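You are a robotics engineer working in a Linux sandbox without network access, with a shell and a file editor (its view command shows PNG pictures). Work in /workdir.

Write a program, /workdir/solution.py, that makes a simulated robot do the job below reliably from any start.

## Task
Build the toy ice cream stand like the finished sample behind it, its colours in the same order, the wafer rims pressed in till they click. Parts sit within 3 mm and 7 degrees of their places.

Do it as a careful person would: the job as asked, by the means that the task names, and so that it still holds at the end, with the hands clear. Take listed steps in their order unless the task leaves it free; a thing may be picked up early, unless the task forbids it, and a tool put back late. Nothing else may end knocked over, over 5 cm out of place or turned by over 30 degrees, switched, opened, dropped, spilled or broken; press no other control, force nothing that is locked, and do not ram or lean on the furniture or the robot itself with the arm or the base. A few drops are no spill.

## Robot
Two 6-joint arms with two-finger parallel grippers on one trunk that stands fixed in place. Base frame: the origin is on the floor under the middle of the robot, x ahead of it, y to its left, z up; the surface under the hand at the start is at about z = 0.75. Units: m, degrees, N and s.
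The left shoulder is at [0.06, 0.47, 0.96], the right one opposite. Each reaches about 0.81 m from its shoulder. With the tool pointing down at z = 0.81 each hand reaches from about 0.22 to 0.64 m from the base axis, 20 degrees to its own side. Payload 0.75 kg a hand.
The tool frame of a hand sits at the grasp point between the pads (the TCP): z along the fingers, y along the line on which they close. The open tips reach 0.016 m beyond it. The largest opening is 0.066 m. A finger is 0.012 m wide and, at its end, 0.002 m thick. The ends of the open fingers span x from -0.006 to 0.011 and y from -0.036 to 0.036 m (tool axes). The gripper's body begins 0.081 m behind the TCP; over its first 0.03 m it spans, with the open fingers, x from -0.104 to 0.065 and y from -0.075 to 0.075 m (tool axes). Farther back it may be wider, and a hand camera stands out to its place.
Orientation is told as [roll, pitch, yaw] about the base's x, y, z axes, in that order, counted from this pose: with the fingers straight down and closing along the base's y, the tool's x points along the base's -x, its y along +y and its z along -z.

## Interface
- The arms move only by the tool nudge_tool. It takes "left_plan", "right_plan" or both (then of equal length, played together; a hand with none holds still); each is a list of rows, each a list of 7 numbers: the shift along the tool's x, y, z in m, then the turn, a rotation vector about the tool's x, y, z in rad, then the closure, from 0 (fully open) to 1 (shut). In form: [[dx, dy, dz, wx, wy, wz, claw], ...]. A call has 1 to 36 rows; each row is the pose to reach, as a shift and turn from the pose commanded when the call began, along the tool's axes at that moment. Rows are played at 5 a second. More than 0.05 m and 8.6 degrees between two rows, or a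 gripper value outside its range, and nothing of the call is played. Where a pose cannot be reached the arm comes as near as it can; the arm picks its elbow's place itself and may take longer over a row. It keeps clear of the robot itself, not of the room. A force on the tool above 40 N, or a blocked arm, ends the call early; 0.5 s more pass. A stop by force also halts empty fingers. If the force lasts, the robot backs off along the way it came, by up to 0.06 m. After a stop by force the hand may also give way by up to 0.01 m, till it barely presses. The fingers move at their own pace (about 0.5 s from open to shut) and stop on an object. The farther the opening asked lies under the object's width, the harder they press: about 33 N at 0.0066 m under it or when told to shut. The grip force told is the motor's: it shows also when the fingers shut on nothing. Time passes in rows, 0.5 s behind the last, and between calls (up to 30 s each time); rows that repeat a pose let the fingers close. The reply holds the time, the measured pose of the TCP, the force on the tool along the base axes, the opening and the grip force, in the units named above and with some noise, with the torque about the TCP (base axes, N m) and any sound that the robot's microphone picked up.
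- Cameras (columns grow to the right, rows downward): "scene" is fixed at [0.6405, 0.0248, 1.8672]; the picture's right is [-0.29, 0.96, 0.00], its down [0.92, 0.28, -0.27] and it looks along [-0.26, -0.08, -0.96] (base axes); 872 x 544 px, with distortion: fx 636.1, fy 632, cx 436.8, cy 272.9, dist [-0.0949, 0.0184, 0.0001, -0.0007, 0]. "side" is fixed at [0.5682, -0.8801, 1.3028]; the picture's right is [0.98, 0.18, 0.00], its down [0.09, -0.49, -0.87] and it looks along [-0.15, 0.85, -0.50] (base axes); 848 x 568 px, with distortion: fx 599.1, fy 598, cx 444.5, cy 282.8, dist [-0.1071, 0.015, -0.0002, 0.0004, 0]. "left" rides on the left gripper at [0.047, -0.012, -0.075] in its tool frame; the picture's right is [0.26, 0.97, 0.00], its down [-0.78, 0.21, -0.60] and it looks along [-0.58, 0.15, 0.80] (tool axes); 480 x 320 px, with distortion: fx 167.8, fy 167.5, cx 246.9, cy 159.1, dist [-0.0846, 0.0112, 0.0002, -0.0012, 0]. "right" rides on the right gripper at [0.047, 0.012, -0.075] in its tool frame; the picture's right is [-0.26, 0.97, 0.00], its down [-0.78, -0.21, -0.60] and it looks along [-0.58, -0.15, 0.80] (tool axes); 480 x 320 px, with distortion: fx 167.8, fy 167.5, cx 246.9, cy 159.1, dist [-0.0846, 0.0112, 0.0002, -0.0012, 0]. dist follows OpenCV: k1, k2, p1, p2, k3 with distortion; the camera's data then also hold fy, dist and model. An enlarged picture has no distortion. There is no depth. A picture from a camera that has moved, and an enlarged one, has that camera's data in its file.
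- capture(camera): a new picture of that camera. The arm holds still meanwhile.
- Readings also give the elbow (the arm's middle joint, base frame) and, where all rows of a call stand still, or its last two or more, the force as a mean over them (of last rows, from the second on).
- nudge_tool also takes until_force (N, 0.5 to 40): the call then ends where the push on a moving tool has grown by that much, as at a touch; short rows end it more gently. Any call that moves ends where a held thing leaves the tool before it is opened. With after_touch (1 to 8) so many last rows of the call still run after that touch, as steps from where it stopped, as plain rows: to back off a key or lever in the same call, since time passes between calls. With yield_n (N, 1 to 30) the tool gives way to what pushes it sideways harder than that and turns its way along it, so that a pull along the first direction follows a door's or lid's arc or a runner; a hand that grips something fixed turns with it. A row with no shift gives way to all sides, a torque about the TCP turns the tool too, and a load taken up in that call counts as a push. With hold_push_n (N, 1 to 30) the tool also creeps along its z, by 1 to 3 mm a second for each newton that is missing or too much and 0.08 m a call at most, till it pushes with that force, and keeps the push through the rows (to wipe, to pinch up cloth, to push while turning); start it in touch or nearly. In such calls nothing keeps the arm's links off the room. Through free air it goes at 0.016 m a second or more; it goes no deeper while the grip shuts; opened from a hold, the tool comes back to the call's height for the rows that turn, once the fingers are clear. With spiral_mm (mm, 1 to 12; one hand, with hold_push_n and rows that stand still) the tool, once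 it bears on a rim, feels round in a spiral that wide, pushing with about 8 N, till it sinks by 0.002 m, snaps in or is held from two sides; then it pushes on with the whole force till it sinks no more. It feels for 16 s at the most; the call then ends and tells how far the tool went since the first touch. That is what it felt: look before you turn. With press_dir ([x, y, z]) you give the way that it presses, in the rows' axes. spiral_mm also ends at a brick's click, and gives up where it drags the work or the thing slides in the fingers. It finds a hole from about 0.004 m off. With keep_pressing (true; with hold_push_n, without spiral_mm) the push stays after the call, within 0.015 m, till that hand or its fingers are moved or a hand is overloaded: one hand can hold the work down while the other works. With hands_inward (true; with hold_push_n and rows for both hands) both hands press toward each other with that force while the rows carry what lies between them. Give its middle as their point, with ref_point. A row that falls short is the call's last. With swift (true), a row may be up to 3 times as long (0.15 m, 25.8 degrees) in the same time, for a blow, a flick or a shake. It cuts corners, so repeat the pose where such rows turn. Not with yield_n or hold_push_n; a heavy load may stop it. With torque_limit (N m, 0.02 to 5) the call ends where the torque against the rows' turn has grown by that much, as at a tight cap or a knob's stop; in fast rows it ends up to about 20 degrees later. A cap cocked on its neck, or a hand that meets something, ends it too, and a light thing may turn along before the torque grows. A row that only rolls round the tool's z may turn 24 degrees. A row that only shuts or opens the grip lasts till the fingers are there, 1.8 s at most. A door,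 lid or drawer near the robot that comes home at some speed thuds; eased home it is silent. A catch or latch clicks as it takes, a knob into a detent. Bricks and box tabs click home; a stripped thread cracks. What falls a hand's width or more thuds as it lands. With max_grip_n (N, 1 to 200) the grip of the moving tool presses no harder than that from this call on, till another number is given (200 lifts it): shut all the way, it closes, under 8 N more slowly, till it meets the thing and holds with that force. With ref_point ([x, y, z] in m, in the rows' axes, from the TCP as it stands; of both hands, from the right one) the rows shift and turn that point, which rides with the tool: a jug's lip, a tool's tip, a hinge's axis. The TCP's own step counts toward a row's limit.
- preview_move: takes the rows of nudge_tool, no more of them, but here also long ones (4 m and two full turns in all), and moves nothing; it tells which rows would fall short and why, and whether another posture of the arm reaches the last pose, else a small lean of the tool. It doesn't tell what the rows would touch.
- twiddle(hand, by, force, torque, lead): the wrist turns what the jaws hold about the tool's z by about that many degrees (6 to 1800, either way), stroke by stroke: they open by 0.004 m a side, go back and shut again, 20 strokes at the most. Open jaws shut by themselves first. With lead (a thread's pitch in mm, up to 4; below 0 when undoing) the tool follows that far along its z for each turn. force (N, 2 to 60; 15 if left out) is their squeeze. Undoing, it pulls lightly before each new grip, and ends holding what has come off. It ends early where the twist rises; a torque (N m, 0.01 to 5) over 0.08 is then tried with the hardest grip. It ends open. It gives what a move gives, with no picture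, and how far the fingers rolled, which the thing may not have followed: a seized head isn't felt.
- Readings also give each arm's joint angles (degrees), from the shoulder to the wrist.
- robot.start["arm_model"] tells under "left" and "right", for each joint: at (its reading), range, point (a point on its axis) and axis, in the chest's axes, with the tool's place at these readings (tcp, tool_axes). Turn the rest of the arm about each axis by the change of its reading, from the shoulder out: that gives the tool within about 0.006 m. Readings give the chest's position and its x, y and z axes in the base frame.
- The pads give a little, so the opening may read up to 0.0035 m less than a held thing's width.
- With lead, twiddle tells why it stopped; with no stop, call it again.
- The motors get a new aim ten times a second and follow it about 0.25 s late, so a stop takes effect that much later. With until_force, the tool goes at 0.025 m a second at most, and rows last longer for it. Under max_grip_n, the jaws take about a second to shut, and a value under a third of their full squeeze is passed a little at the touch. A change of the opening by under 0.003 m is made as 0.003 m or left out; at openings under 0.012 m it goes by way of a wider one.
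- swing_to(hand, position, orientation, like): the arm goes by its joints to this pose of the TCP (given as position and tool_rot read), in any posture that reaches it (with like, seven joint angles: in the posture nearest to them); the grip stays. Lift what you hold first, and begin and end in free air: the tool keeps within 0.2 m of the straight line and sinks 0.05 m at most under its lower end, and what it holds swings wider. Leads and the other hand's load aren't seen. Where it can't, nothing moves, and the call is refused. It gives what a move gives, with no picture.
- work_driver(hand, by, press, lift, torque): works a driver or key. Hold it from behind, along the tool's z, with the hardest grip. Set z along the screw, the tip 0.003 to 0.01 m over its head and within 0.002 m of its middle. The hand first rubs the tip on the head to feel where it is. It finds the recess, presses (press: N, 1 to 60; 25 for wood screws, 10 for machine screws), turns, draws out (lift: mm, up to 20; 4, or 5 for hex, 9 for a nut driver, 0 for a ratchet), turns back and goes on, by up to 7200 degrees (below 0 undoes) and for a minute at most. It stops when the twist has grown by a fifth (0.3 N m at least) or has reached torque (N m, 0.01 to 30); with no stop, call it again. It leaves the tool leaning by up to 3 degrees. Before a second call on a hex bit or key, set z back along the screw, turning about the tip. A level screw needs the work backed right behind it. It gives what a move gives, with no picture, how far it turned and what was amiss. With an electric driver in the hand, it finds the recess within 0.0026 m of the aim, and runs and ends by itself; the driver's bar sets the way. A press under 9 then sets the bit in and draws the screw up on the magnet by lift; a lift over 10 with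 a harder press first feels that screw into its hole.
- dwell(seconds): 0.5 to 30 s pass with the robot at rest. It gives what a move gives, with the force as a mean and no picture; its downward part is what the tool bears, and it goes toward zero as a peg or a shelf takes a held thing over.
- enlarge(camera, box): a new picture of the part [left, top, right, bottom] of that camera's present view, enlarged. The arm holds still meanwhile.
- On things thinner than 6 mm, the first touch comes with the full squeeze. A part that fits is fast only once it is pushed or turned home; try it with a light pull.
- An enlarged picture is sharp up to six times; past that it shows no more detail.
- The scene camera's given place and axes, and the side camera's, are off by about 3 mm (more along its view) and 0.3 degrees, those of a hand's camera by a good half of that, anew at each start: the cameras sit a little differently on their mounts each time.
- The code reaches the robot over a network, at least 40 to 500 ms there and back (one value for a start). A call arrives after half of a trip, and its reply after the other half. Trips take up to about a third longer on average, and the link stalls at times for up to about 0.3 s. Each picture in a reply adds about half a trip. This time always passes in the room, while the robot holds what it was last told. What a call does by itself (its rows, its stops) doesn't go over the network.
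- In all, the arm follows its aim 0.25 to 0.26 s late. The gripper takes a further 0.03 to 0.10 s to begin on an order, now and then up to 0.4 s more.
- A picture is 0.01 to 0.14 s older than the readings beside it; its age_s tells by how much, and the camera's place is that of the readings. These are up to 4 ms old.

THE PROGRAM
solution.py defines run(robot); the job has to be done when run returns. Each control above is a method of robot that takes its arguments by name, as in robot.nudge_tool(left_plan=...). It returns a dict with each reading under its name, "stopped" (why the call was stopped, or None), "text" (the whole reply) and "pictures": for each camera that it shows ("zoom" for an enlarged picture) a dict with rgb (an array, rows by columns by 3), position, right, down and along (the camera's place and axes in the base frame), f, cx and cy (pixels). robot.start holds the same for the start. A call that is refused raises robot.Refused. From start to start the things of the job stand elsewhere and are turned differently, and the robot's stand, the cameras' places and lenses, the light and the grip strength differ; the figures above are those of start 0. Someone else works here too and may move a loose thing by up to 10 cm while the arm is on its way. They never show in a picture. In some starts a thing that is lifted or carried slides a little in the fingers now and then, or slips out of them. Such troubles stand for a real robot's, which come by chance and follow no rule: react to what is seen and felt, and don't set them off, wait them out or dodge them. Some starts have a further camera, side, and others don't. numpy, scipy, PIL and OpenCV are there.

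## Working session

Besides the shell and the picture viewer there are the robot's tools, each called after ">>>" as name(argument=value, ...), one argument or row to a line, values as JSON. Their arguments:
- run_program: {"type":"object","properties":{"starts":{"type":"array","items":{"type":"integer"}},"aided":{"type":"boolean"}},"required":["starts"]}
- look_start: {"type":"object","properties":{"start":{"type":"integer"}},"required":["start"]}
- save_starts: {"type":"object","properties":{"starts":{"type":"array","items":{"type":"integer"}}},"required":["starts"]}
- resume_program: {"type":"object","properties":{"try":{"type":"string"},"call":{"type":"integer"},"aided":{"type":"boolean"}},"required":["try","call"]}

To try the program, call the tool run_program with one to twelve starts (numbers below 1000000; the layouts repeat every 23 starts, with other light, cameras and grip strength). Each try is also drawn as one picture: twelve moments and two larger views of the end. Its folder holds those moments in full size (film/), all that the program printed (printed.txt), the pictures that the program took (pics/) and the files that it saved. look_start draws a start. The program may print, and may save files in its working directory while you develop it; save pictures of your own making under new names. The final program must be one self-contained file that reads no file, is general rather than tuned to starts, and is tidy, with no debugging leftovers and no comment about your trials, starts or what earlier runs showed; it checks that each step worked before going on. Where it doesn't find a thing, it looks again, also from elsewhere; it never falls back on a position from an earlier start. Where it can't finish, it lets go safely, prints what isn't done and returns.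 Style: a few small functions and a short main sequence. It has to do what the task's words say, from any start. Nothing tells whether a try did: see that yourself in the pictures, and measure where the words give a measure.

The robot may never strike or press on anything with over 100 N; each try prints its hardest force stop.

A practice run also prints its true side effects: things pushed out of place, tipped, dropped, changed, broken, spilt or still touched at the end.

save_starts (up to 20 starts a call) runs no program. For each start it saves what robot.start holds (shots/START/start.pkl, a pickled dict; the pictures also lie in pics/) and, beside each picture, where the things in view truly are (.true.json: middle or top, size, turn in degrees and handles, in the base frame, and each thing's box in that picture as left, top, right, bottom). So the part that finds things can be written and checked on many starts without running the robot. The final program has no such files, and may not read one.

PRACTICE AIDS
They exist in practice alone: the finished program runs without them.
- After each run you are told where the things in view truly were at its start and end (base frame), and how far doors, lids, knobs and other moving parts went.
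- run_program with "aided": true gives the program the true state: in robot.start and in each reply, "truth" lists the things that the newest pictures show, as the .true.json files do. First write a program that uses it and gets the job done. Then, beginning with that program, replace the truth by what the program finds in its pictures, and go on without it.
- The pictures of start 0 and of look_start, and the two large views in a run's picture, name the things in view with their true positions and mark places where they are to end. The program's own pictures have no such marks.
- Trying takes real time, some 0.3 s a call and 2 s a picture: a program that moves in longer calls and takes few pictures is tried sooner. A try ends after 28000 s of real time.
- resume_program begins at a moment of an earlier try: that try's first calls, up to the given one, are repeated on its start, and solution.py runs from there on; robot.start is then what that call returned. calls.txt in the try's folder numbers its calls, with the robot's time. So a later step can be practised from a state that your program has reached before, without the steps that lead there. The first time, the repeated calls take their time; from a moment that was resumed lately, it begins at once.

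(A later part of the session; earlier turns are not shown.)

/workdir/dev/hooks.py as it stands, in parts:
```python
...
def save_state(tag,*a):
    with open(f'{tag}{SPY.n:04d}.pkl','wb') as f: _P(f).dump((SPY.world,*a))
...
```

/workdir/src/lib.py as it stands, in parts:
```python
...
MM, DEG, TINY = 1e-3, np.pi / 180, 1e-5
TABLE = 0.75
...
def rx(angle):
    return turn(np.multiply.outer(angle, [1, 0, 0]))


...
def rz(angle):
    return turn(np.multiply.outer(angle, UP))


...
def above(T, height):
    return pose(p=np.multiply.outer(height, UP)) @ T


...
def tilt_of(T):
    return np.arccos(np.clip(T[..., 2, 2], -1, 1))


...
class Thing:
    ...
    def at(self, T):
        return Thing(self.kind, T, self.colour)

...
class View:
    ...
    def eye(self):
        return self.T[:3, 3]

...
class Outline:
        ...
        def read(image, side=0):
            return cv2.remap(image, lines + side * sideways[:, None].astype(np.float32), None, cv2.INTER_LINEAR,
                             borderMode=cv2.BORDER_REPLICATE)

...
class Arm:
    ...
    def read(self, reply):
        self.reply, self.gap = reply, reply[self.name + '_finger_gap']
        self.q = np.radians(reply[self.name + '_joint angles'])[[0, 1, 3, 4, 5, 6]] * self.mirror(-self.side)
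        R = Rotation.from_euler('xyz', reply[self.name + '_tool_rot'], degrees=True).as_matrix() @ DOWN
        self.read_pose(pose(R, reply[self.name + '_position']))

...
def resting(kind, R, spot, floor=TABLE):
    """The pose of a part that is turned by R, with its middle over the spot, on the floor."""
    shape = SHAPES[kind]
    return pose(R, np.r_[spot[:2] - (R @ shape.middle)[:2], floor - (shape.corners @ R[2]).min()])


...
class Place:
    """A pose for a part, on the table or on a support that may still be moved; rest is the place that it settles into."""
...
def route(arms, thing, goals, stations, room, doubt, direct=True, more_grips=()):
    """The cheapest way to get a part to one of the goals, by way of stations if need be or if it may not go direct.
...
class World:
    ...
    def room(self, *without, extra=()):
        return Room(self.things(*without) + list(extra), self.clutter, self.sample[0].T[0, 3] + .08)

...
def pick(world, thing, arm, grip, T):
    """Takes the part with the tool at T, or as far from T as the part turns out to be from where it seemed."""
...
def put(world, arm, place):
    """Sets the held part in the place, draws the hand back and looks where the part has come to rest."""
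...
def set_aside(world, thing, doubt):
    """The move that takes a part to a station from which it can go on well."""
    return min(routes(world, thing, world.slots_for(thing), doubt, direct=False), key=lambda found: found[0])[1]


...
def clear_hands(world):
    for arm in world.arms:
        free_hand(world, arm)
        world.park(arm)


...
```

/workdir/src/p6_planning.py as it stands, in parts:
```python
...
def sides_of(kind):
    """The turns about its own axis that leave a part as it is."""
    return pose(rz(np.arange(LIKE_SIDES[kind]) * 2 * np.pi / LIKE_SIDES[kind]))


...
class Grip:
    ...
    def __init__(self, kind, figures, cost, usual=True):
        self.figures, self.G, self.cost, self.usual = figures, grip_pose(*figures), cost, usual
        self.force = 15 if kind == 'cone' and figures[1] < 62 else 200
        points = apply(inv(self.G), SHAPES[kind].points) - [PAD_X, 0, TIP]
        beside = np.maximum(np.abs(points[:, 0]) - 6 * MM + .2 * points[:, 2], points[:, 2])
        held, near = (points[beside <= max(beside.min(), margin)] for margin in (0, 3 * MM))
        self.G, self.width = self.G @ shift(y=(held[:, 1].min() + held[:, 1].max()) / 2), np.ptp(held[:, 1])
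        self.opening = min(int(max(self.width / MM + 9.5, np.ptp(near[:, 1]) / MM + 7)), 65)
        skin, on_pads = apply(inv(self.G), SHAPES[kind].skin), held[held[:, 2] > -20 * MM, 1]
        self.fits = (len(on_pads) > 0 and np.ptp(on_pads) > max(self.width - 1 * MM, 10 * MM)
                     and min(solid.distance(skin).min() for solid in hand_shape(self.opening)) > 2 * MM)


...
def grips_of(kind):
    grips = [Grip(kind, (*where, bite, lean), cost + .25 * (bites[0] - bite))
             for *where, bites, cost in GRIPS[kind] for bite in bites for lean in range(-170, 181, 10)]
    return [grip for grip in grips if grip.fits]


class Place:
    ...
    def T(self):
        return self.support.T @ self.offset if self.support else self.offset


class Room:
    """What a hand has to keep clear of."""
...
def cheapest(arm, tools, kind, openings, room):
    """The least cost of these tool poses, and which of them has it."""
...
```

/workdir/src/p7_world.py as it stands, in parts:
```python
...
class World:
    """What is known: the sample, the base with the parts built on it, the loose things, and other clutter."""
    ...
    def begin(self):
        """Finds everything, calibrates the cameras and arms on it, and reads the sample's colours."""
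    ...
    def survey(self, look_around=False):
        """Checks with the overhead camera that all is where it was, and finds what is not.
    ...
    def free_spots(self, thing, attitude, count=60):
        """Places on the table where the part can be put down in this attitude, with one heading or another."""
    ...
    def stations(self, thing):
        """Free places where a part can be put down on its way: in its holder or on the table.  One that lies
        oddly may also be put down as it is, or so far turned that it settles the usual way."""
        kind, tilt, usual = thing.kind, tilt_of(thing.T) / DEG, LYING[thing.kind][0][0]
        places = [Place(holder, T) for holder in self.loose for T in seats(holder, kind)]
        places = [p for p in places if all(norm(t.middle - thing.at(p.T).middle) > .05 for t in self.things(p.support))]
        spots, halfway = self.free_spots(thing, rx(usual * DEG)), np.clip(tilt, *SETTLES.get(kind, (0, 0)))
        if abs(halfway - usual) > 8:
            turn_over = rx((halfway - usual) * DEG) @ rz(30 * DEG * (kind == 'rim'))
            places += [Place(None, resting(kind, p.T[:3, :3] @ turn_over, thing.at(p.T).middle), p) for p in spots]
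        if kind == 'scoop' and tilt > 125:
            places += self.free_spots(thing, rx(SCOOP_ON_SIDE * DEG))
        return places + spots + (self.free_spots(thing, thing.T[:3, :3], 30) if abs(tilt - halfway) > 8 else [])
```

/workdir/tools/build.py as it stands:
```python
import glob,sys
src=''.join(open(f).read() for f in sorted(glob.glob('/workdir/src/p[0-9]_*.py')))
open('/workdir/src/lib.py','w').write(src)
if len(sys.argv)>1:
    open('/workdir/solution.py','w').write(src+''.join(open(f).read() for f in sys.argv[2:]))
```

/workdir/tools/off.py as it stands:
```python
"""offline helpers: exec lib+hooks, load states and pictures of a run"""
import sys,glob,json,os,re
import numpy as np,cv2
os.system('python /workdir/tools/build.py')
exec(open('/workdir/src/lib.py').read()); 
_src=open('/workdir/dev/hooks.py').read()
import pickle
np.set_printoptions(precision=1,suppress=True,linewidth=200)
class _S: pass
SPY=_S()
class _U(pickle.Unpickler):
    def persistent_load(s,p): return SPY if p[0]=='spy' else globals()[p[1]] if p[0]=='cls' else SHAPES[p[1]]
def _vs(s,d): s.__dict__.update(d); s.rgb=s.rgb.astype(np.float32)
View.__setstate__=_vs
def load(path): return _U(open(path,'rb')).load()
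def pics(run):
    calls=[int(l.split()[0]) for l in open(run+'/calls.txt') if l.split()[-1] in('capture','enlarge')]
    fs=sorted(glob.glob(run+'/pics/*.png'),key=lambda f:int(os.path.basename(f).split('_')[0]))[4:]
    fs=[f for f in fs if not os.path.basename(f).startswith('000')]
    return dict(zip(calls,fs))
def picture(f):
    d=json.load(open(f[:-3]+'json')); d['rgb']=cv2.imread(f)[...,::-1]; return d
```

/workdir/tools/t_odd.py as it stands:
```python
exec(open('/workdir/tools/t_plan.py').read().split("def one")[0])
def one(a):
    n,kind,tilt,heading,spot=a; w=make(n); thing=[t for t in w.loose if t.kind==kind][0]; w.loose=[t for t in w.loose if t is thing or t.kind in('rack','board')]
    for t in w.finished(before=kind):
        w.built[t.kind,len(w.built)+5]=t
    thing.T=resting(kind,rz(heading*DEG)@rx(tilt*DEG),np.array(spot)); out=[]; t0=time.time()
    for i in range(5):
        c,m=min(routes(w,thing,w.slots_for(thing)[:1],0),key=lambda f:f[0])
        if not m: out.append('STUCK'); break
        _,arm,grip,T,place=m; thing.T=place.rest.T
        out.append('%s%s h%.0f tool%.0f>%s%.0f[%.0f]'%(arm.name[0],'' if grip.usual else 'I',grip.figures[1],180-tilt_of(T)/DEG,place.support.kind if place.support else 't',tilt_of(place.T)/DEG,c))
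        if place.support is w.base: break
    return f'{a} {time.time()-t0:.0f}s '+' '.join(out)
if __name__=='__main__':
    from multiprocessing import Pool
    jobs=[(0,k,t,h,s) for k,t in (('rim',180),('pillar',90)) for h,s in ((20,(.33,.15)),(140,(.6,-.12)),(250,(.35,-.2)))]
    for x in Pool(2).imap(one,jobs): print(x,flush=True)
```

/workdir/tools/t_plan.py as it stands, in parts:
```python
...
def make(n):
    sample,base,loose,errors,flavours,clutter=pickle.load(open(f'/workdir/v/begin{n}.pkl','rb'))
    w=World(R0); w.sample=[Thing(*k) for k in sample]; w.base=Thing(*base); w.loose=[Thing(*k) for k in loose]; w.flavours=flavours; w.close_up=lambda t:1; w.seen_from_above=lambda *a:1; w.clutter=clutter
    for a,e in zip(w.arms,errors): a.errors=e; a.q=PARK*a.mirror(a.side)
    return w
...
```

```bash
cd /workdir && python - <<'E'
import sys; sys.path.insert(0,'tools'); from sub import sub
sub('src/p6_planning.py',("15 if kind == 'cone' and figures[1] < 62 else 200","15 if kind == 'cone' else 200"))
E
cat > /tmp/a.py <<'E'
exec(open('/workdir/tools/t_plan.py').read().split("def one")[0])
w=make(0); thing=[t for t in w.loose if t.kind=='rim'][0]; w.loose=[t for t in w.loose if t is thing or t.kind in('rack','board')]
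thing.T=resting('rim',rz(20*DEG)@rx(180*DEG),np.array((.33,.15))); room=w.room(thing); arm=w.arms[0]
G=grips_of('rim'); print(len(G), sorted({(g.figures[4],) for g in G}))
for g in G:
    c=cheapest(arm,thing.T@sides_of('rim')@g.G,'rim',g.opening,room)[0]
    if c<np.inf:
        res=[]
        for tilt in (83,90,100,110,120):
            for up in (0,5,10,15,20):
                P=np.array([above(resting('rim',rz(h*DEG)@rx(tilt*DEG)@rz(30*DEG),np.array([x,y])),up*MM) for h in range(0,360,45) for x,y in((.37,.25),(.5,.3),(.4,-.1),(.55,-.05))])
                if cheapest(arm,(P[:,None]@sides_of('rim')@g.G).reshape(-1,4,4),'rim',g.opening,Room([w.base]))[0]<np.inf: res.append((tilt,up)); break
        print(g.figures[4:],'%.1f'%c,res)
E
python /tmp/a.py
```

```text
180 [(-3,), (-1,), (2,), (5,), (8,)]
(2, -170) 0.6 [(100, 10), (110, 0), (120, 0)]
(2, 180) 0.5 [(110, 10), (120, 0)]
(-1, -170) 0.6 [(100, 10), (110, 0), (120, 0)]
(-1, -160) 0.8 [(90, 10), (100, 0), (110, 0), (120, 0)]
(-1, -150) 1.1 [(83, 5), (90, 0), (100, 0), (110, 0), (120, 0)]
(-1, 150) 1.1 [(100, 0), (110, 0), (120, 0)]
(-1, 160) 0.8 [(100, 20), (110, 0), (120, 0)]
(-1, 170) 0.6 [(110, 15), (120, 0)]
(-1, 180) 0.5 [(110, 10), (120, 0)]
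(-3, -170) 0.6 [(100, 10), (110, 0), (120, 0)]
(-3, -160) 0.8 [(90, 10), (100, 0), (110, 0), (120, 0)]
(-3, -150) 1.1 [(83, 5), (90, 0), (100, 0), (110, 0), (120, 0)]
(-3, -140) 1.7 [(83, 0), (90, 0), (100, 0), (110, 0), (120, 0)]
(-3, 140) 1.7 [(83, 15), (90, 0), (100, 0), (110, 0), (120, 0)]
(-3, 150) 1.1 [(90, 20), (100, 0), (110, 0), (120, 0)]
(-3, 160) 0.8 [(100, 20), (110, 0), (120, 0)]
(-3, 170) 0.6 [(110, 15), (120, 0)]
(-3, 180) 0.5 [(110, 10), (120, 0)]
```

```bash
cd /workdir && python - <<'E'
import sys; sys.path.insert(0,'tools'); from sub import sub
sub('src/p7_world.py',("places += [Place(None, resting(kind, p.T[:3, :3] @ turn_over, thing.at(p.T).middle), p) for p in spots]","places += [Place(None, resting(kind, p.T[:3, :3] @ turn_over, thing.at(p.T).middle, TABLE + 6 * MM), p) for p in spots]"))
E
export OMP_NUM_THREADS=1 OPENBLAS_NUM_THREADS=1; python tools/t_odd.py
cat > dev/x9.py <<'E'
def experiment(robot):
    world=World(robot); world.begin()
    for k in range(2):
        world.survey()
        rim=[t for t in world.loose if t.kind=='rim' and tilt_of(t.T)<.2][k]
        spots=world.free_spots(rim,np.eye(3))
        goals=[Place(None,resting('rim',p.T[:3,:3]@rx(118*DEG)@rz(30*DEG),rim.at(p.T).middle,TABLE+8*MM)) for p in spots]
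        c,m=route(world.arms,rim,goals,[],world.room(rim),0); print('A flip cost',c)
        if not m: continue
        try:
            pick(world,*m[:4]); put(world,m[1],m[4])
        except Failed as e: print('Trying',e)
        clear_hands(world)
    world.survey(); save_state('flipped')
    for k in range(5):
        odd=[t for t in world.loose if t.kind=='rim' and tilt_of(t.T)>.3]
        print('A odd',[(t.middle*1000,round(tilt_of(t.T)/DEG)) for t in odd],[t['tilt'] for t in SPY.truth if t['name']=='wafer rim'])
        if not odd: break
        m=set_aside(world,odd[0],0)
        if not m: print('A stuck'); break
        try:
            pick(world,*m[:4]); put(world,m[1],m[4])
        except Failed as e: print('Trying',e)
        clear_hands(world); world.survey()
E
python tools/build.py x dev/hooks.py dev/x9.py
```

```text
(0, 'rim', 180, 20, (0.33, 0.15)) 3s l h13 tool40>t83[34] l h13 tool10>base0[11]
(0, 'rim', 180, 140, (0.6, -0.12)) 3s r h13 tool40>t83[37] l h13 tool10>base0[11]
(0, 'rim', 180, 250, (0.35, -0.2)) 2s r h13 tool40>t83[34] l h13 tool10>base0[11]
(0, 'pillar', 90, 20, (0.33, 0.15)) 0s l h48 tool40>base0[19]
(0, 'pillar', 90, 140, (0.6, -0.12)) 1s r h48 tool20>t90[33] l h48 tool40>base0[18]
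(0, 'pillar', 90, 250, (0.35, -0.2)) 1s r h48 tool40>base0[21]
```

>>> run_program(
  starts=[46,49],
  aided=true,
)

```text
start 46: the program ran to its end; ended at 133 s after 68 calls; force stops 0; side effects: none; picture: runs/047_start46/film.png
truly, at the start (base frame, m): stand base middle [0.456, 0.017, 0.758], turned -91.0 degrees; cone deck middle [0.304, 0.002, 0.755], turned -100.0 degrees; stand pillar middle [0.29, -0.254, 0.79], turned -143.0 degrees; stand pillar middle [0.566, -0.04, 0.79], turned 23.0 degrees; wafer cone middle [0.455, 0.173, 0.762], turned -136.0 degrees; ice cream scoop middle [0.624, -0.232, 0.776], turned 83.0 degrees; wafer cone middle [0.317, 0.335, 0.762], turned -141.0 degrees; ice cream scoop middle [0.385, -0.234, 0.776], turned 8.0 degrees; wafer cone middle [0.417, 0.389, 0.762], turned -21.0 degrees; ice cream scoop middle [0.598, -0.411, 0.776], turned -85.0 degrees; wafer rim middle [0.376, 0.404, 0.758], turned -98.0 degrees; wafer rim middle [0.381, 0.318, 0.758], turned -85.0 degrees; wafer rim middle [0.348, 0.232, 0.758], turned -69.0 degrees; peg board middle [0.487, -0.3, 0.759], turned -90.0 degrees; approved sample middle [0.702, 0.0, 0.846], turned -90.0 degrees; wooden cone stand middle [0.491, 0.316, 0.783], turned -91.0 degrees
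truly, at the end (base frame, m): stand base middle [0.456, 0.017, 0.758], turned -91.0 degrees; cone deck middle [0.304, 0.002, 0.755], turned -100.0 degrees; stand pillar middle [0.29, -0.254, 0.79], turned -143.0 degrees; stand pillar middle [0.566, -0.04, 0.79], turned 23.0 degrees; wafer cone middle [0.455, 0.173, 0.762], turned -136.0 degrees; ice cream scoop middle [0.624, -0.232, 0.776], turned 83.0 degrees; wafer cone middle [0.317, 0.335, 0.762], turned -141.0 degrees; ice cream scoop middle [0.385, -0.234, 0.776], turned 8.0 degrees; wafer cone middle [0.417, 0.389, 0.762], turned -21.0 degrees; ice cream scoop middle [0.598, -0.411, 0.776], turned -85.0 degrees; wafer rim middle [0.376, 0.404, 0.758], turned -98.0 degrees; wafer rim middle [0.381, 0.318, 0.758], turned -85.0 degrees; wafer rim middle [0.348, 0.232, 0.758], turned -69.0 degrees; crocodile tail middle [0.274, -0.65, 0.77], turned -94.0 degrees; crocodile back middle [0.377, -0.64, 0.768], turned -88.0 degrees; end cap middle [0.408, 0.735, 0.76], turned -90.0 degrees
A flip cost inf
A flip cost inf
A odd [] [0, 0, 0]
END calls 68 clock 98.8 cpu 46

start 49: the program ran to its end; ended at 121 s after 67 calls; force stops 0; side effects: none; picture: runs/047_start49/film.png
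truly, at the start (base frame, m): stand base middle [0.541, 0.011, 0.758], turned -88.0 degrees; cone deck middle [0.385, 0.068, 0.755], turned -90.0 degrees; stand pillar middle [0.281, -0.047, 0.79], turned -171.0 degrees; stand pillar middle [0.448, -0.114, 0.79], turned -5.0 degrees; wafer cone middle [0.352, 0.369, 0.762], turned -105.0 degrees; ice cream scoop middle [0.649, -0.156, 0.776], turned 76.0 degrees; wafer cone middle [0.624, 0.252, 0.762], turned 173.0 degrees; ice cream scoop middle [0.431, -0.319, 0.776], turned -15.0 degrees; wafer cone middle [0.456, 0.145, 0.762], turned 11.0 degrees; ice cream scoop middle [0.345, -0.167, 0.776], turned -80.0 degrees; wafer rim middle [0.29, 0.41, 0.758], turned -125.0 degrees; wafer rim middle [0.433, 0.352, 0.758], turned -80.0 degrees; wafer rim middle [0.405, 0.243, 0.758], turned -67.0 degrees; peg board middle [0.537, -0.25, 0.759], turned -90.0 degrees; wooden cone stand middle [0.537, 0.35, 0.783], turned -90.0 degrees
truly, at the end (base frame, m): stand base middle [0.541, 0.011, 0.758], turned -88.0 degrees; cone deck middle [0.385, 0.068, 0.755], turned -90.0 degrees; stand pillar middle [0.281, -0.047, 0.79], turned -171.0 degrees; stand pillar middle [0.448, -0.114, 0.79], turned -5.0 degrees; wafer cone middle [0.352, 0.369, 0.762], turned -105.0 degrees; ice cream scoop middle [0.649, -0.156, 0.776], turned 76.0 degrees; wafer cone middle [0.624, 0.252, 0.762], turned 173.0 degrees; ice cream scoop middle [0.431, -0.319, 0.776], turned -15.0 degrees; wafer cone middle [0.456, 0.145, 0.762], turned 11.0 degrees; ice cream scoop middle [0.345, -0.167, 0.776], turned -80.0 degrees; wafer rim middle [0.29, 0.41, 0.758], turned -125.0 degrees; wafer rim middle [0.433, 0.352, 0.758], turned -80.0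 degrees; wafer rim middle [0.405, 0.243, 0.758], turned -67.0 degrees; crocodile tail middle [0.324, -0.6, 0.77], turned -94.0 degrees; crocodile back middle [0.427, -0.59, 0.768], turned -88.0 degrees; wheel axle middle [0.307, -0.79, 0.772], turned -86.0 degrees
A flip cost inf
A flip cost inf
A odd [] [0, 0, 0]
END calls 67 clock 93.8 cpu 36
```

```bash
cd /workdir && ls runs/047_start49/survey*; sed -i "s/world=World(robot); world.begin()/world,*_=load_state(sorted(glob.glob('\/workdir\/runs\/047_start49\/survey*.pkl'))[0])/; s/rx(118\*DEG)/rx(99*DEG)/; s/TABLE+8\*MM/TABLE+10*MM/" dev/x9.py && python tools/build.py x dev/hooks.py dev/x9.py
```

```text
runs/047_start49/survey0064.pkl
runs/047_start49/survey0065.pkl
runs/047_start49/survey0066.pkl
```

>>> resume_program(
  try="047_start49",
  call=64,
  aided=true,
)

```text
start 49: the program ran to its end; ended at 194 s after 56 calls; force stops 0; side effects: none; picture: runs/048_start49/film.png
truly, at the start (base frame, m): stand base middle [0.541, 0.011, 0.758], turned -88.0 degrees; cone deck middle [0.385, 0.068, 0.755], turned -90.0 degrees; stand pillar middle [0.281, -0.047, 0.79], turned -171.0 degrees; stand pillar middle [0.448, -0.114, 0.79], turned -5.0 degrees; wafer cone middle [0.352, 0.369, 0.762], turned -105.0 degrees; ice cream scoop middle [0.649, -0.156, 0.776], turned 76.0 degrees; wafer cone middle [0.624, 0.252, 0.762], turned 173.0 degrees; ice cream scoop middle [0.431, -0.319, 0.776], turned -15.0 degrees; wafer cone middle [0.456, 0.145, 0.762], turned 11.0 degrees; ice cream scoop middle [0.345, -0.167, 0.776], turned -80.0 degrees; wafer rim middle [0.29, 0.41, 0.758], turned -125.0 degrees; wafer rim middle [0.433, 0.352, 0.758], turned -80.0 degrees; wafer rim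 middle [0.405, 0.243, 0.758], turned -67.0 degrees; peg board middle [0.537, -0.25, 0.759], turned -90.0 degrees; wooden cone stand middle [0.537, 0.35, 0.783], turned -90.0 degrees
truly, at the end (base frame, m): stand base middle [0.541, 0.011, 0.758], turned -88.0 degrees; cone deck middle [0.385, 0.068, 0.755], turned -90.0 degrees; stand pillar middle [0.281, -0.047, 0.79], turned -171.0 degrees; stand pillar middle [0.448, -0.114, 0.79], turned -5.0 degrees; wafer cone middle [0.352, 0.369, 0.762], turned -105.0 degrees; ice cream scoop middle [0.649, -0.156, 0.776], turned 76.0 degrees; wafer cone middle [0.624, 0.252, 0.762], turned 173.0 degrees; ice cream scoop middle [0.431, -0.319, 0.776], turned -15.0 degrees; wafer cone middle [0.456, 0.145, 0.762], turned 11.0 degrees; ice cream scoop middle [0.345, -0.167, 0.776], turned -80.0 degrees; wafer rim middle [0.253, 0.406, 0.758], turned -174.0 degrees; wafer rim middle [0.433, 0.352, 0.758], turned -80.0 degrees; wafer rim middle [0.439, 0.418, 0.758], turned 72.0 degrees; crocodile tail middle [0.324, -0.6, 0.77], turned -94.0 degrees; crocodile back middle [0.427, -0.59, 0.768], turned -88.0 degrees; wheel axle middle [0.307, -0.79, 0.772], turned -86.0 degrees
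A flip cost 13.993241770346469
A flip cost 16.345501950250494
A odd [] [0, 0, 0]
END calls 120 clock 193.3 cpu 6
```

```bash
cd /workdir && grep -v -E " at \[|settle|TRUE" runs/048_start49/log.txt | head -70 | cut -c1-200
```

```text
   #65 survey new: [] missing []
A flip cost 13.993241770346469
#65 t=0 cpu=2 PICK rim tan [403.9 251.4 758.5] tilt 0 left usual [  0.   12.7   0.    0.    8.  -50. ] w 50.9 tool 50 q [ -49.3   30.5  134.6  131.6   39.3 -163.7]
   #69 refit rim [ 0.2 -0.3  0. ][-0.  0. -0.] share 0.96   ERR[ 0.3 -0.2  0.5] 0.0 -0.5
   #71 refit rim [0. 0. 0.][-0.  0. -0.] share 0.84   ERR[ 0.3 -0.2  0.5] 0.0 -0.5
   #74 shut (7,) 50.5
   #75 shut (200,) 49.9
   #77 in_hand gap 49.9/50.9 [-0.9  0.2  0.5][0.1 0.  0.1] share 0.96  ERR[0.7 0.1 0.6] -0.3 0.1
#77 PUT None [415.9 452.9 791.5]
   #82 in_hand gap 49.9/50.9 [-0.  -0.1 -0.1][-0.4  0.2 -0.2] share 1.00  ERR[0.5 0.5 0. ] 0.5 -
   #82 lower q [ 21.   15.8 142.1 -88.3  43.9 -29.5] tool 49
   #85 in_hand gap 49.9/50.9 [-0.  0.  0.][ 0.1 -0.   0. ] share 1.00  ERR[ 0.3 -0.2  0.4] -0.0 -
   sits_at True [-1.5  0.4 -0.7][ 0.1 -0.  -0. ]
   #91 refit rim [-0.  0.  0.][-0.  0.  0.] share 0.43 FAR BAD ERR[-28.8  32.7  31.4] 99.0 -22.1 !!
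   #93 survey new: [('rim', [438.0, 426.0, 759.0], 0)] missing []
A flip cost 16.345501950250494
#93 t=157 cpu=4 PICK rim tan [288.4 418.8 758.5] tilt 0 left usual [ 0.  12.7  0.   0.   8.  40. ] w 50.9 tool 40 q [-34.2  30.7 122.3  25.9  64.1  16.4]
   #97 refit rim [ 0.2 -0.1  0. ][ 0.  -0.  -0.1] share 1.00   ERR[0.1 0.5 0.5] 0.0 -0.5
   #100 refit rim [ 0.1 -0.   0.1][ 0.  -0.   0.1] share 0.91   ERR[0.3 0.5 0.6] 0.0 -0.4
   #103 shut (7,) 50.5
   #104 shut (200,) 49.9
   #106 in_hand gap 49.9/50.9 [ 0.5  0.2 -0.2][-0.1  0.2 -0.1] share 0.92  ERR[1.1 0.5 0.5] -0.2 0.3
#106 PUT None [284.1 452.9 791.5]
   #109 in_hand gap 49.9/50.9 [ 0.1 -0.1 -0.2][ 0.1 -1.   0.3] share 0.94  ERR[ 1.   0.7 -0.1] 0.3 -
   #109 lower q [ 15.2  32.8 114.6 -20.5  88.8 166. ] tool 60
   #112 in_hand gap 49.9/50.9 [-0.1  0.   0.3][ 0.   0.5 -0.1] share 0.88  ERR[1.4 0.2 0.4] 0.1 -
   sits_at True [ 0.8  0.5 -0.7][ 0.7 -0.5  0.1]
   #118 refit rim [0. 0. 0.][-0. -0.  0.] share 0.21 FAR BAD ERR[39.3 45.3 31.4] 98.1 4.3 !!
   #120 survey new: [('rim', [252.0, 414.0, 759.0], 0)] missing []
A odd [] [0, 0, 0]
```

```bash
cd /workdir && cat tools/build.py && python tools/build.py x dev/hooks.py && wc -l solution.py src/p*.py && python -c "import ast;ast.parse(open('solution.py').read())" && ls runs | tail -5
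```

```text
import glob,sys
src=''.join(open(f).read() for f in sorted(glob.glob('/workdir/src/p[0-9]_*.py')))
open('/workdir/src/lib.py','w').write(src)
if len(sys.argv)>1:
    open('/workdir/solution.py','w').write(src+''.join(open(f).read() for f in sys.argv[2:]))
  2135 solution.py
   285 src/p1_geometry.py
   263 src/p2_pictures.py
   226 src/p3_arm.py
   212 src/p4_finding.py
    58 src/p5_calibration.py
   248 src/p6_planning.py
   241 src/p7_world.py
   404 src/p8_job.py
  4072 total
045_start12
046_start12
047_start46
047_start49
048_start49
```

>>> run_program(
  starts=[81,84,86,87,76],
  aided=true,
)

```text
start 81: the program ran to its end; ended at 1136 s after 661 calls; force stops 0; side effects: none; picture: runs/049_start81/film.png
truly, at the start (base frame, m): stand base middle [0.527, 0.054, 0.758], turned -88.0 degrees; cone deck middle [0.382, 0.045, 0.755], turned 90.0 degrees; stand pillar middle [0.445, -0.112, 0.79], turned -61.0 degrees; stand pillar middle [0.294, 0.018, 0.79], turned -27.0 degrees; wafer cone middle [0.559, 0.209, 0.762], turned 87.0 degrees; ice cream scoop middle [0.316, -0.18, 0.776], turned -166.0 degrees; wafer cone middle [0.589, 0.499, 0.762], turned 109.0 degrees; ice cream scoop middle [0.636, 0.094, 0.776], turned 168.0 degrees; wafer cone middle [0.381, 0.016, 0.772], turned -176.0 degrees; ice cream scoop middle [0.417, -0.259, 0.776], turned 3.0 degrees; wafer rim middle [0.337, 0.431, 0.758], turned -75.0 degrees; wafer rim middle [0.342, 0.291, 0.758], turned -108.0 degrees; wafer rim middle [0.43, 0.272, 0.758], turned -88.0 degrees; wooden cone stand middle [0.545, 0.355, 0.783], turned -88.0 degrees; peg board middle [0.537, -0.25, 0.759], turned -90.0 degrees; approved sample middle [0.752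, 0.05, 0.846], turned -90.0 degrees
truly, at the end (base frame, m): stand base middle [0.525, 0.053, 0.758], turned -88.0 degrees; cone deck middle [0.526, 0.053, 0.823], turned 92.0 degrees; stand pillar middle [0.53, -0.055, 0.794], turned 32.0 degrees; stand pillar middle [0.521, 0.161, 0.794], turned 152.0 degrees; wafer cone middle [0.523, 0.121, 0.811], turned 92.0 degrees; ice cream scoop middle [0.524, 0.121, 0.867], turned -45.0 degrees; wafer cone middle [0.526, 0.053, 0.811], turned -88.0 degrees; ice cream scoop middle [0.526, 0.052, 0.867], turned -136.0 degrees; wafer cone middle [0.529, -0.015, 0.811], turned -148.0 degrees; ice cream scoop middle [0.529, -0.015, 0.867], turned -44.0 degrees; wafer rim middle [0.529, -0.015, 0.846], turned 32.0 degrees; wafer rim middle [0.526, 0.053, 0.846], turned 32.0 degrees; wafer rim middle [0.523, 0.121, 0.846], turned -148.0 degrees; crocodile tail middle [0.324, -0.6, 0.77], turned -94.0 degrees; crocodile back middle [0.427, -0.59, 0.768], turned -88.0 degrees; wheel axle middle [0.307, -0.79, 0.772], turned -86.0 degrees
Trying again: the left hand is held up
The stand is built.
END calls 661 clock 1133.9 cpu 136

start 84: the program ran to its end; ended at 977 s after 549 calls; force stops 0; side effects: none; picture: runs/049_start84/film.png
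truly, at the start (base frame, m): stand base middle [0.508, 0.063, 0.758], turned -90.0 degrees; cone deck middle [0.329, 0.038, 0.755], turned -109.0 degrees; stand pillar middle [0.615, -0.026, 0.79], turned -36.0 degrees; stand pillar middle [0.47, -0.313, 0.79], turned 56.0 degrees; wafer cone middle [0.51, 0.537, 0.759], turned 171.0 degrees; ice cream scoop middle [0.385, -0.163, 0.776], turned -152.0 degrees; wafer cone middle [0.308, 0.335, 0.762], turned 175.0 degrees; ice cream scoop middle [0.285, -0.177, 0.776], turned -74.0 degrees; wafer cone middle [0.5, 0.291, 0.764], turned 115.0 degrees; ice cream scoop middle [0.646, -0.291, 0.776], turned 82.0 degrees; wafer rim middle [0.375, 0.438, 0.758], turned -30.0 degrees; wafer rim middle [0.462, 0.343, 0.758], turned -95.0 degrees; wafer rim middle [0.446, 0.26, 0.758], turned -81.0 degrees; peg board middle [0.537, -0.25, 0.759], turned -90.0 degrees
truly, at the end (base frame, m): stand base middle [0.507, 0.062, 0.758], turned -90.0 degrees; cone deck middle [0.507, 0.063, 0.823], turned -90.0 degrees; stand pillar middle [0.507, 0.17, 0.794], turned 30.0 degrees; stand pillar middle [0.508, -0.046, 0.794], turned -90.0 degrees; wafer cone middle [0.507, 0.063, 0.811], turned 90.0 degrees; ice cream scoop middle [0.507, 0.13, 0.867], turned -179.0 degrees; wafer cone middle [0.507, 0.131, 0.811], turned -90.0 degrees; ice cream scoop middle [0.507, 0.062, 0.867], turned -81.0 degrees; wafer cone middle [0.508, -0.005, 0.811], turned -30.0 degrees; ice cream scoop middle [0.508, -0.005, 0.867], turned 109.0 degrees; wafer rim middle [0.508, -0.005, 0.846], turned 91.0 degrees; wafer rim middle [0.507, 0.131, 0.846], turned -89.0 degrees; wafer rim middle [0.507, 0.063, 0.846], turned -30.0 degrees; crocodile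 tail middle [0.324, -0.6, 0.77], turned -94.0 degrees; crocodile back middle [0.427, -0.59, 0.768], turned -88.0 degrees; wheel axle middle [0.307, -0.79, 0.772], turned -86.0 degrees
The stand is built.
END calls 549 clock 975.2 cpu 116

start 86: the program ran to its end; ended at 966 s after 437 calls; force stops 1, the hardest at 40 N; side effects: none; picture: runs/049_start86/film.png
truly, at the start (base frame, m): stand base middle [0.51, -0.023, 0.758], turned -92.0 degrees; cone deck middle [0.383, -0.024, 0.755], turned -92.0 degrees; stand pillar middle [0.306, 0.067, 0.79], turned -24.0 degrees; stand pillar middle [0.37, -0.262, 0.79], turned -77.0 degrees; wafer cone middle [0.433, 0.06, 0.762], turned -161.0 degrees; ice cream scoop middle [0.667, -0.45, 0.776], turned 30.0 degrees; wafer cone middle [0.34, 0.267, 0.762], turned 168.0 degrees; ice cream scoop middle [0.636, -0.253, 0.776], turned -166.0 degrees; wafer cone middle [0.334, -0.078, 0.768], turned -137.0 degrees; ice cream scoop middle [0.618, -0.356, 0.776], turned -145.0 degrees; wafer rim middle [0.446, 0.344, 0.758], turned -94.0 degrees; wafer rim middle [0.442, 0.258, 0.758], turned -100.0 degrees; wafer rim middle [0.337, 0.171, 0.758], turned -90.0 degrees; peg board middle [0.537, -0.35, 0.759], turned -90.0 degrees; wooden cone stand middle [0.537, 0.25, 0.783], turned -90.0 degrees
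truly, at the end (base frame, m): stand base middle [0.509, -0.022, 0.758], turned -92.0 degrees; cone deck middle [0.47, 0.005, 0.771], turned -91.0 degrees; stand pillar middle [0.513, 0.086, 0.794], turned -152.0 degrees; stand pillar middle [0.505, -0.13, 0.794], turned 88.0 degrees; wafer cone middle [0.292, 0.051, 0.762], turned 74.0 degrees; ice cream scoop middle [0.667, -0.45, 0.776], turned 30.0 degrees; wafer cone middle [0.34, 0.267, 0.762], turned 168.0 degrees; ice cream scoop middle [0.636, -0.253, 0.776], turned -166.0 degrees; wafer cone middle [0.409, -0.448, 0.762], turned 152.0 degrees; ice cream scoop middle [0.618, -0.356, 0.776], turned -145.0 degrees; wafer rim middle [0.446, 0.344, 0.758], turned -94.0 degrees; wafer rim middle [0.442, 0.258, 0.758], turned -100.0 degrees; wafer rim middle [0.337, 0.171, 0.758], turned -90.0 degrees; crocodile tail middle [0.324, -0.7, 0.77], turned -94.0 degrees; crocodile back middle [0.427, -0.69, 0.768], turned -88.0 degrees; end cap middle [0.458, 0.685, 0.76], turned -90.0 degrees
Trying again: no part that is needed is found within reach
Trying again: no part that is needed is found within reach
Trying again: no part that is needed is found within reach
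Trying again: no part that is needed is found within reach
Trying again: no part that is needed is found within reach
Trying again: no part that is needed is found within reach
Trying again: no part that is needed is found within reach
Not done: deck 2, cone 1, cone 2, cone 3, rim 1, rim 2, rim 3, scoop 1, scoop 2, scoop 3, click of rim 1, click of rim 2, click of rim 3
END calls 437 clock 926.2 cpu 309

start 87: the program ran to its end; ended at 1065 s after 598 calls; force stops 0; side effects: none; picture: runs/049_start87/film.png
truly, at the start (base frame, m): stand base middle [0.507, 0.05, 0.758], turned -90.0 degrees; cone deck middle [0.321, 0.117, 0.755], turned 101.0 degrees; stand pillar middle [0.47, -0.297, 0.79], turned -108.0 degrees; stand pillar middle [0.356, -0.076, 0.79], turned -128.0 degrees; wafer cone middle [0.51, 0.241, 0.762], turned 36.0 degrees; ice cream scoop middle [0.544, -0.142, 0.781], turned 30.0 degrees; wafer cone middle [0.651, 0.338, 0.762], turned 125.0 degrees; ice cream scoop middle [0.642, 0.011, 0.776], turned 110.0 degrees; wafer cone middle [0.353, 0.535, 0.762], turned -174.0 degrees; ice cream scoop middle [0.433, -0.211, 0.776], turned 68.0 degrees; wafer rim middle [0.349, 0.451, 0.758], turned -113.0 degrees; wafer rim middle [0.407, 0.365, 0.758], turned -86.0 degrees; wafer rim middle [0.457, 0.263, 0.758], turned -72.0 degrees; peg board middle [0.56, -0.215, 0.759], turned -77.0 degrees; wooden cone stand middle [0.564, 0.364, 0.783], turned -82.0 degrees
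truly, at the end (base frame, m): stand base middle [0.508, 0.049, 0.758], turned -90.0 degrees; cone deck middle [0.509, 0.049, 0.823], turned -90.0 degrees; stand pillar middle [0.507, -0.059, 0.794], turned 149.0 degrees; stand pillar middle [0.509, 0.157, 0.794], turned -150.0 degrees; wafer cone middle [0.509, 0.117, 0.811], turned -90.0 degrees; ice cream scoop middle [0.509, 0.116, 0.867], turned 18.0 degrees; wafer cone middle [0.508, -0.019, 0.811], turned 150.0 degrees; ice cream scoop middle [0.509, 0.049, 0.867], turned 52.0 degrees; wafer cone middle [0.509, 0.049, 0.811], turned 30.0 degrees; ice cream scoop middle [0.509, -0.018, 0.867], turned -86.0 degrees; wafer rim middle [0.508, -0.019, 0.846], turned -31.0 degrees; wafer rim middle [0.509, 0.049, 0.846], turned 149.0 degrees; wafer rim middle [0.509, 0.117, 0.846], turned -150.0 degrees; crocodile tail middle [0.324, -0.6, 0.77], turned -94.0 degrees; crocodile back middle [0.427, -0.59, 0.768], turned -88.0 degrees; wheel axle middle [0.307, -0.79, 0.772], turned -86.0 degrees
The stand is built.
END calls 598 clock 1062.9 cpu 151

start 76: the program ran to its end; ended at 1125 s after 743 calls; force stops 0; side effects: none; picture: runs/049_start76/film.png
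truly, at the start (base frame, m): stand base middle [0.457, 0.1, 0.758], turned -90.0 degrees; cone deck middle [0.303, 0.129, 0.755], turned -87.0 degrees; stand pillar middle [0.559, 0.224, 0.79], turned 106.0 degrees; stand pillar middle [0.55, -0.045, 0.79], turned 178.0 degrees; wafer cone middle [0.428, 0.174, 0.778], turned 11.0 degrees; ice cream scoop middle [0.355, -0.234, 0.776], turned 108.0 degrees; wafer cone middle [0.199, 0.181, 0.785], turned -46.0 degrees; ice cream scoop middle [0.335, -0.34, 0.776], turned -66.0 degrees; wafer cone middle [0.594, 0.045, 0.762], turned -145.0 degrees; ice cream scoop middle [0.38, -0.085, 0.776], turned -138.0 degrees; wafer rim middle [0.387, 0.496, 0.758], turned -57.0 degrees; wafer rim middle [0.335, 0.4, 0.758], turned -89.0 degrees; wafer rim middle [0.389, 0.29, 0.758], turned -90.0 degrees; crocodile back middle [0.377, -0.54, 0.768], turned -88.0 degrees; crocodile head middle [0.473, -0.55, 0.768], turned -85.0 degrees; crocodile tail middle [0.274, -0.55, 0.77], turned -94.0 degrees
truly, at the end (base frame, m): stand base middle [0.457, 0.097, 0.758], turned -91.0 degrees; cone deck middle [0.458, 0.097, 0.823], turned 89.0 degrees; stand pillar middle [0.458, 0.205, 0.794], turned 149.0 degrees; stand pillar middle [0.456, -0.011, 0.794], turned -151.0 degrees; wafer cone middle [0.459, 0.165, 0.811], turned 149.0 degrees; ice cream scoop middle [0.459, 0.165, 0.867], turned -129.0 degrees; wafer cone middle [0.457, 0.029, 0.811], turned -151.0 degrees; ice cream scoop middle [0.458, 0.098, 0.867], turned 52.0 degrees; wafer cone middle [0.458, 0.097, 0.811], turned -31.0 degrees; ice cream scoop middle [0.458, 0.029, 0.867], turned 167.0 degrees; wafer rim middle [0.458, 0.097, 0.846], turned 30.0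 degrees; wafer rim middle [0.459, 0.165, 0.846], turned 89.0 degrees; wafer rim middle [0.457, 0.029, 0.846], turned -90.0 degrees; crocodile tail middle [0.274, -0.55, 0.77], turned -94.0 degrees; crocodile back middle [0.377, -0.54, 0.768], turned -88.0 degrees; wheel axle middle [0.257, -0.74, 0.772], turned -86.0 degrees
Trying again: the fingers did not get the cone
Trying again: the fingers did not get the cone
The stand is built.
END calls 743 clock 1123.8 cpu 178
```

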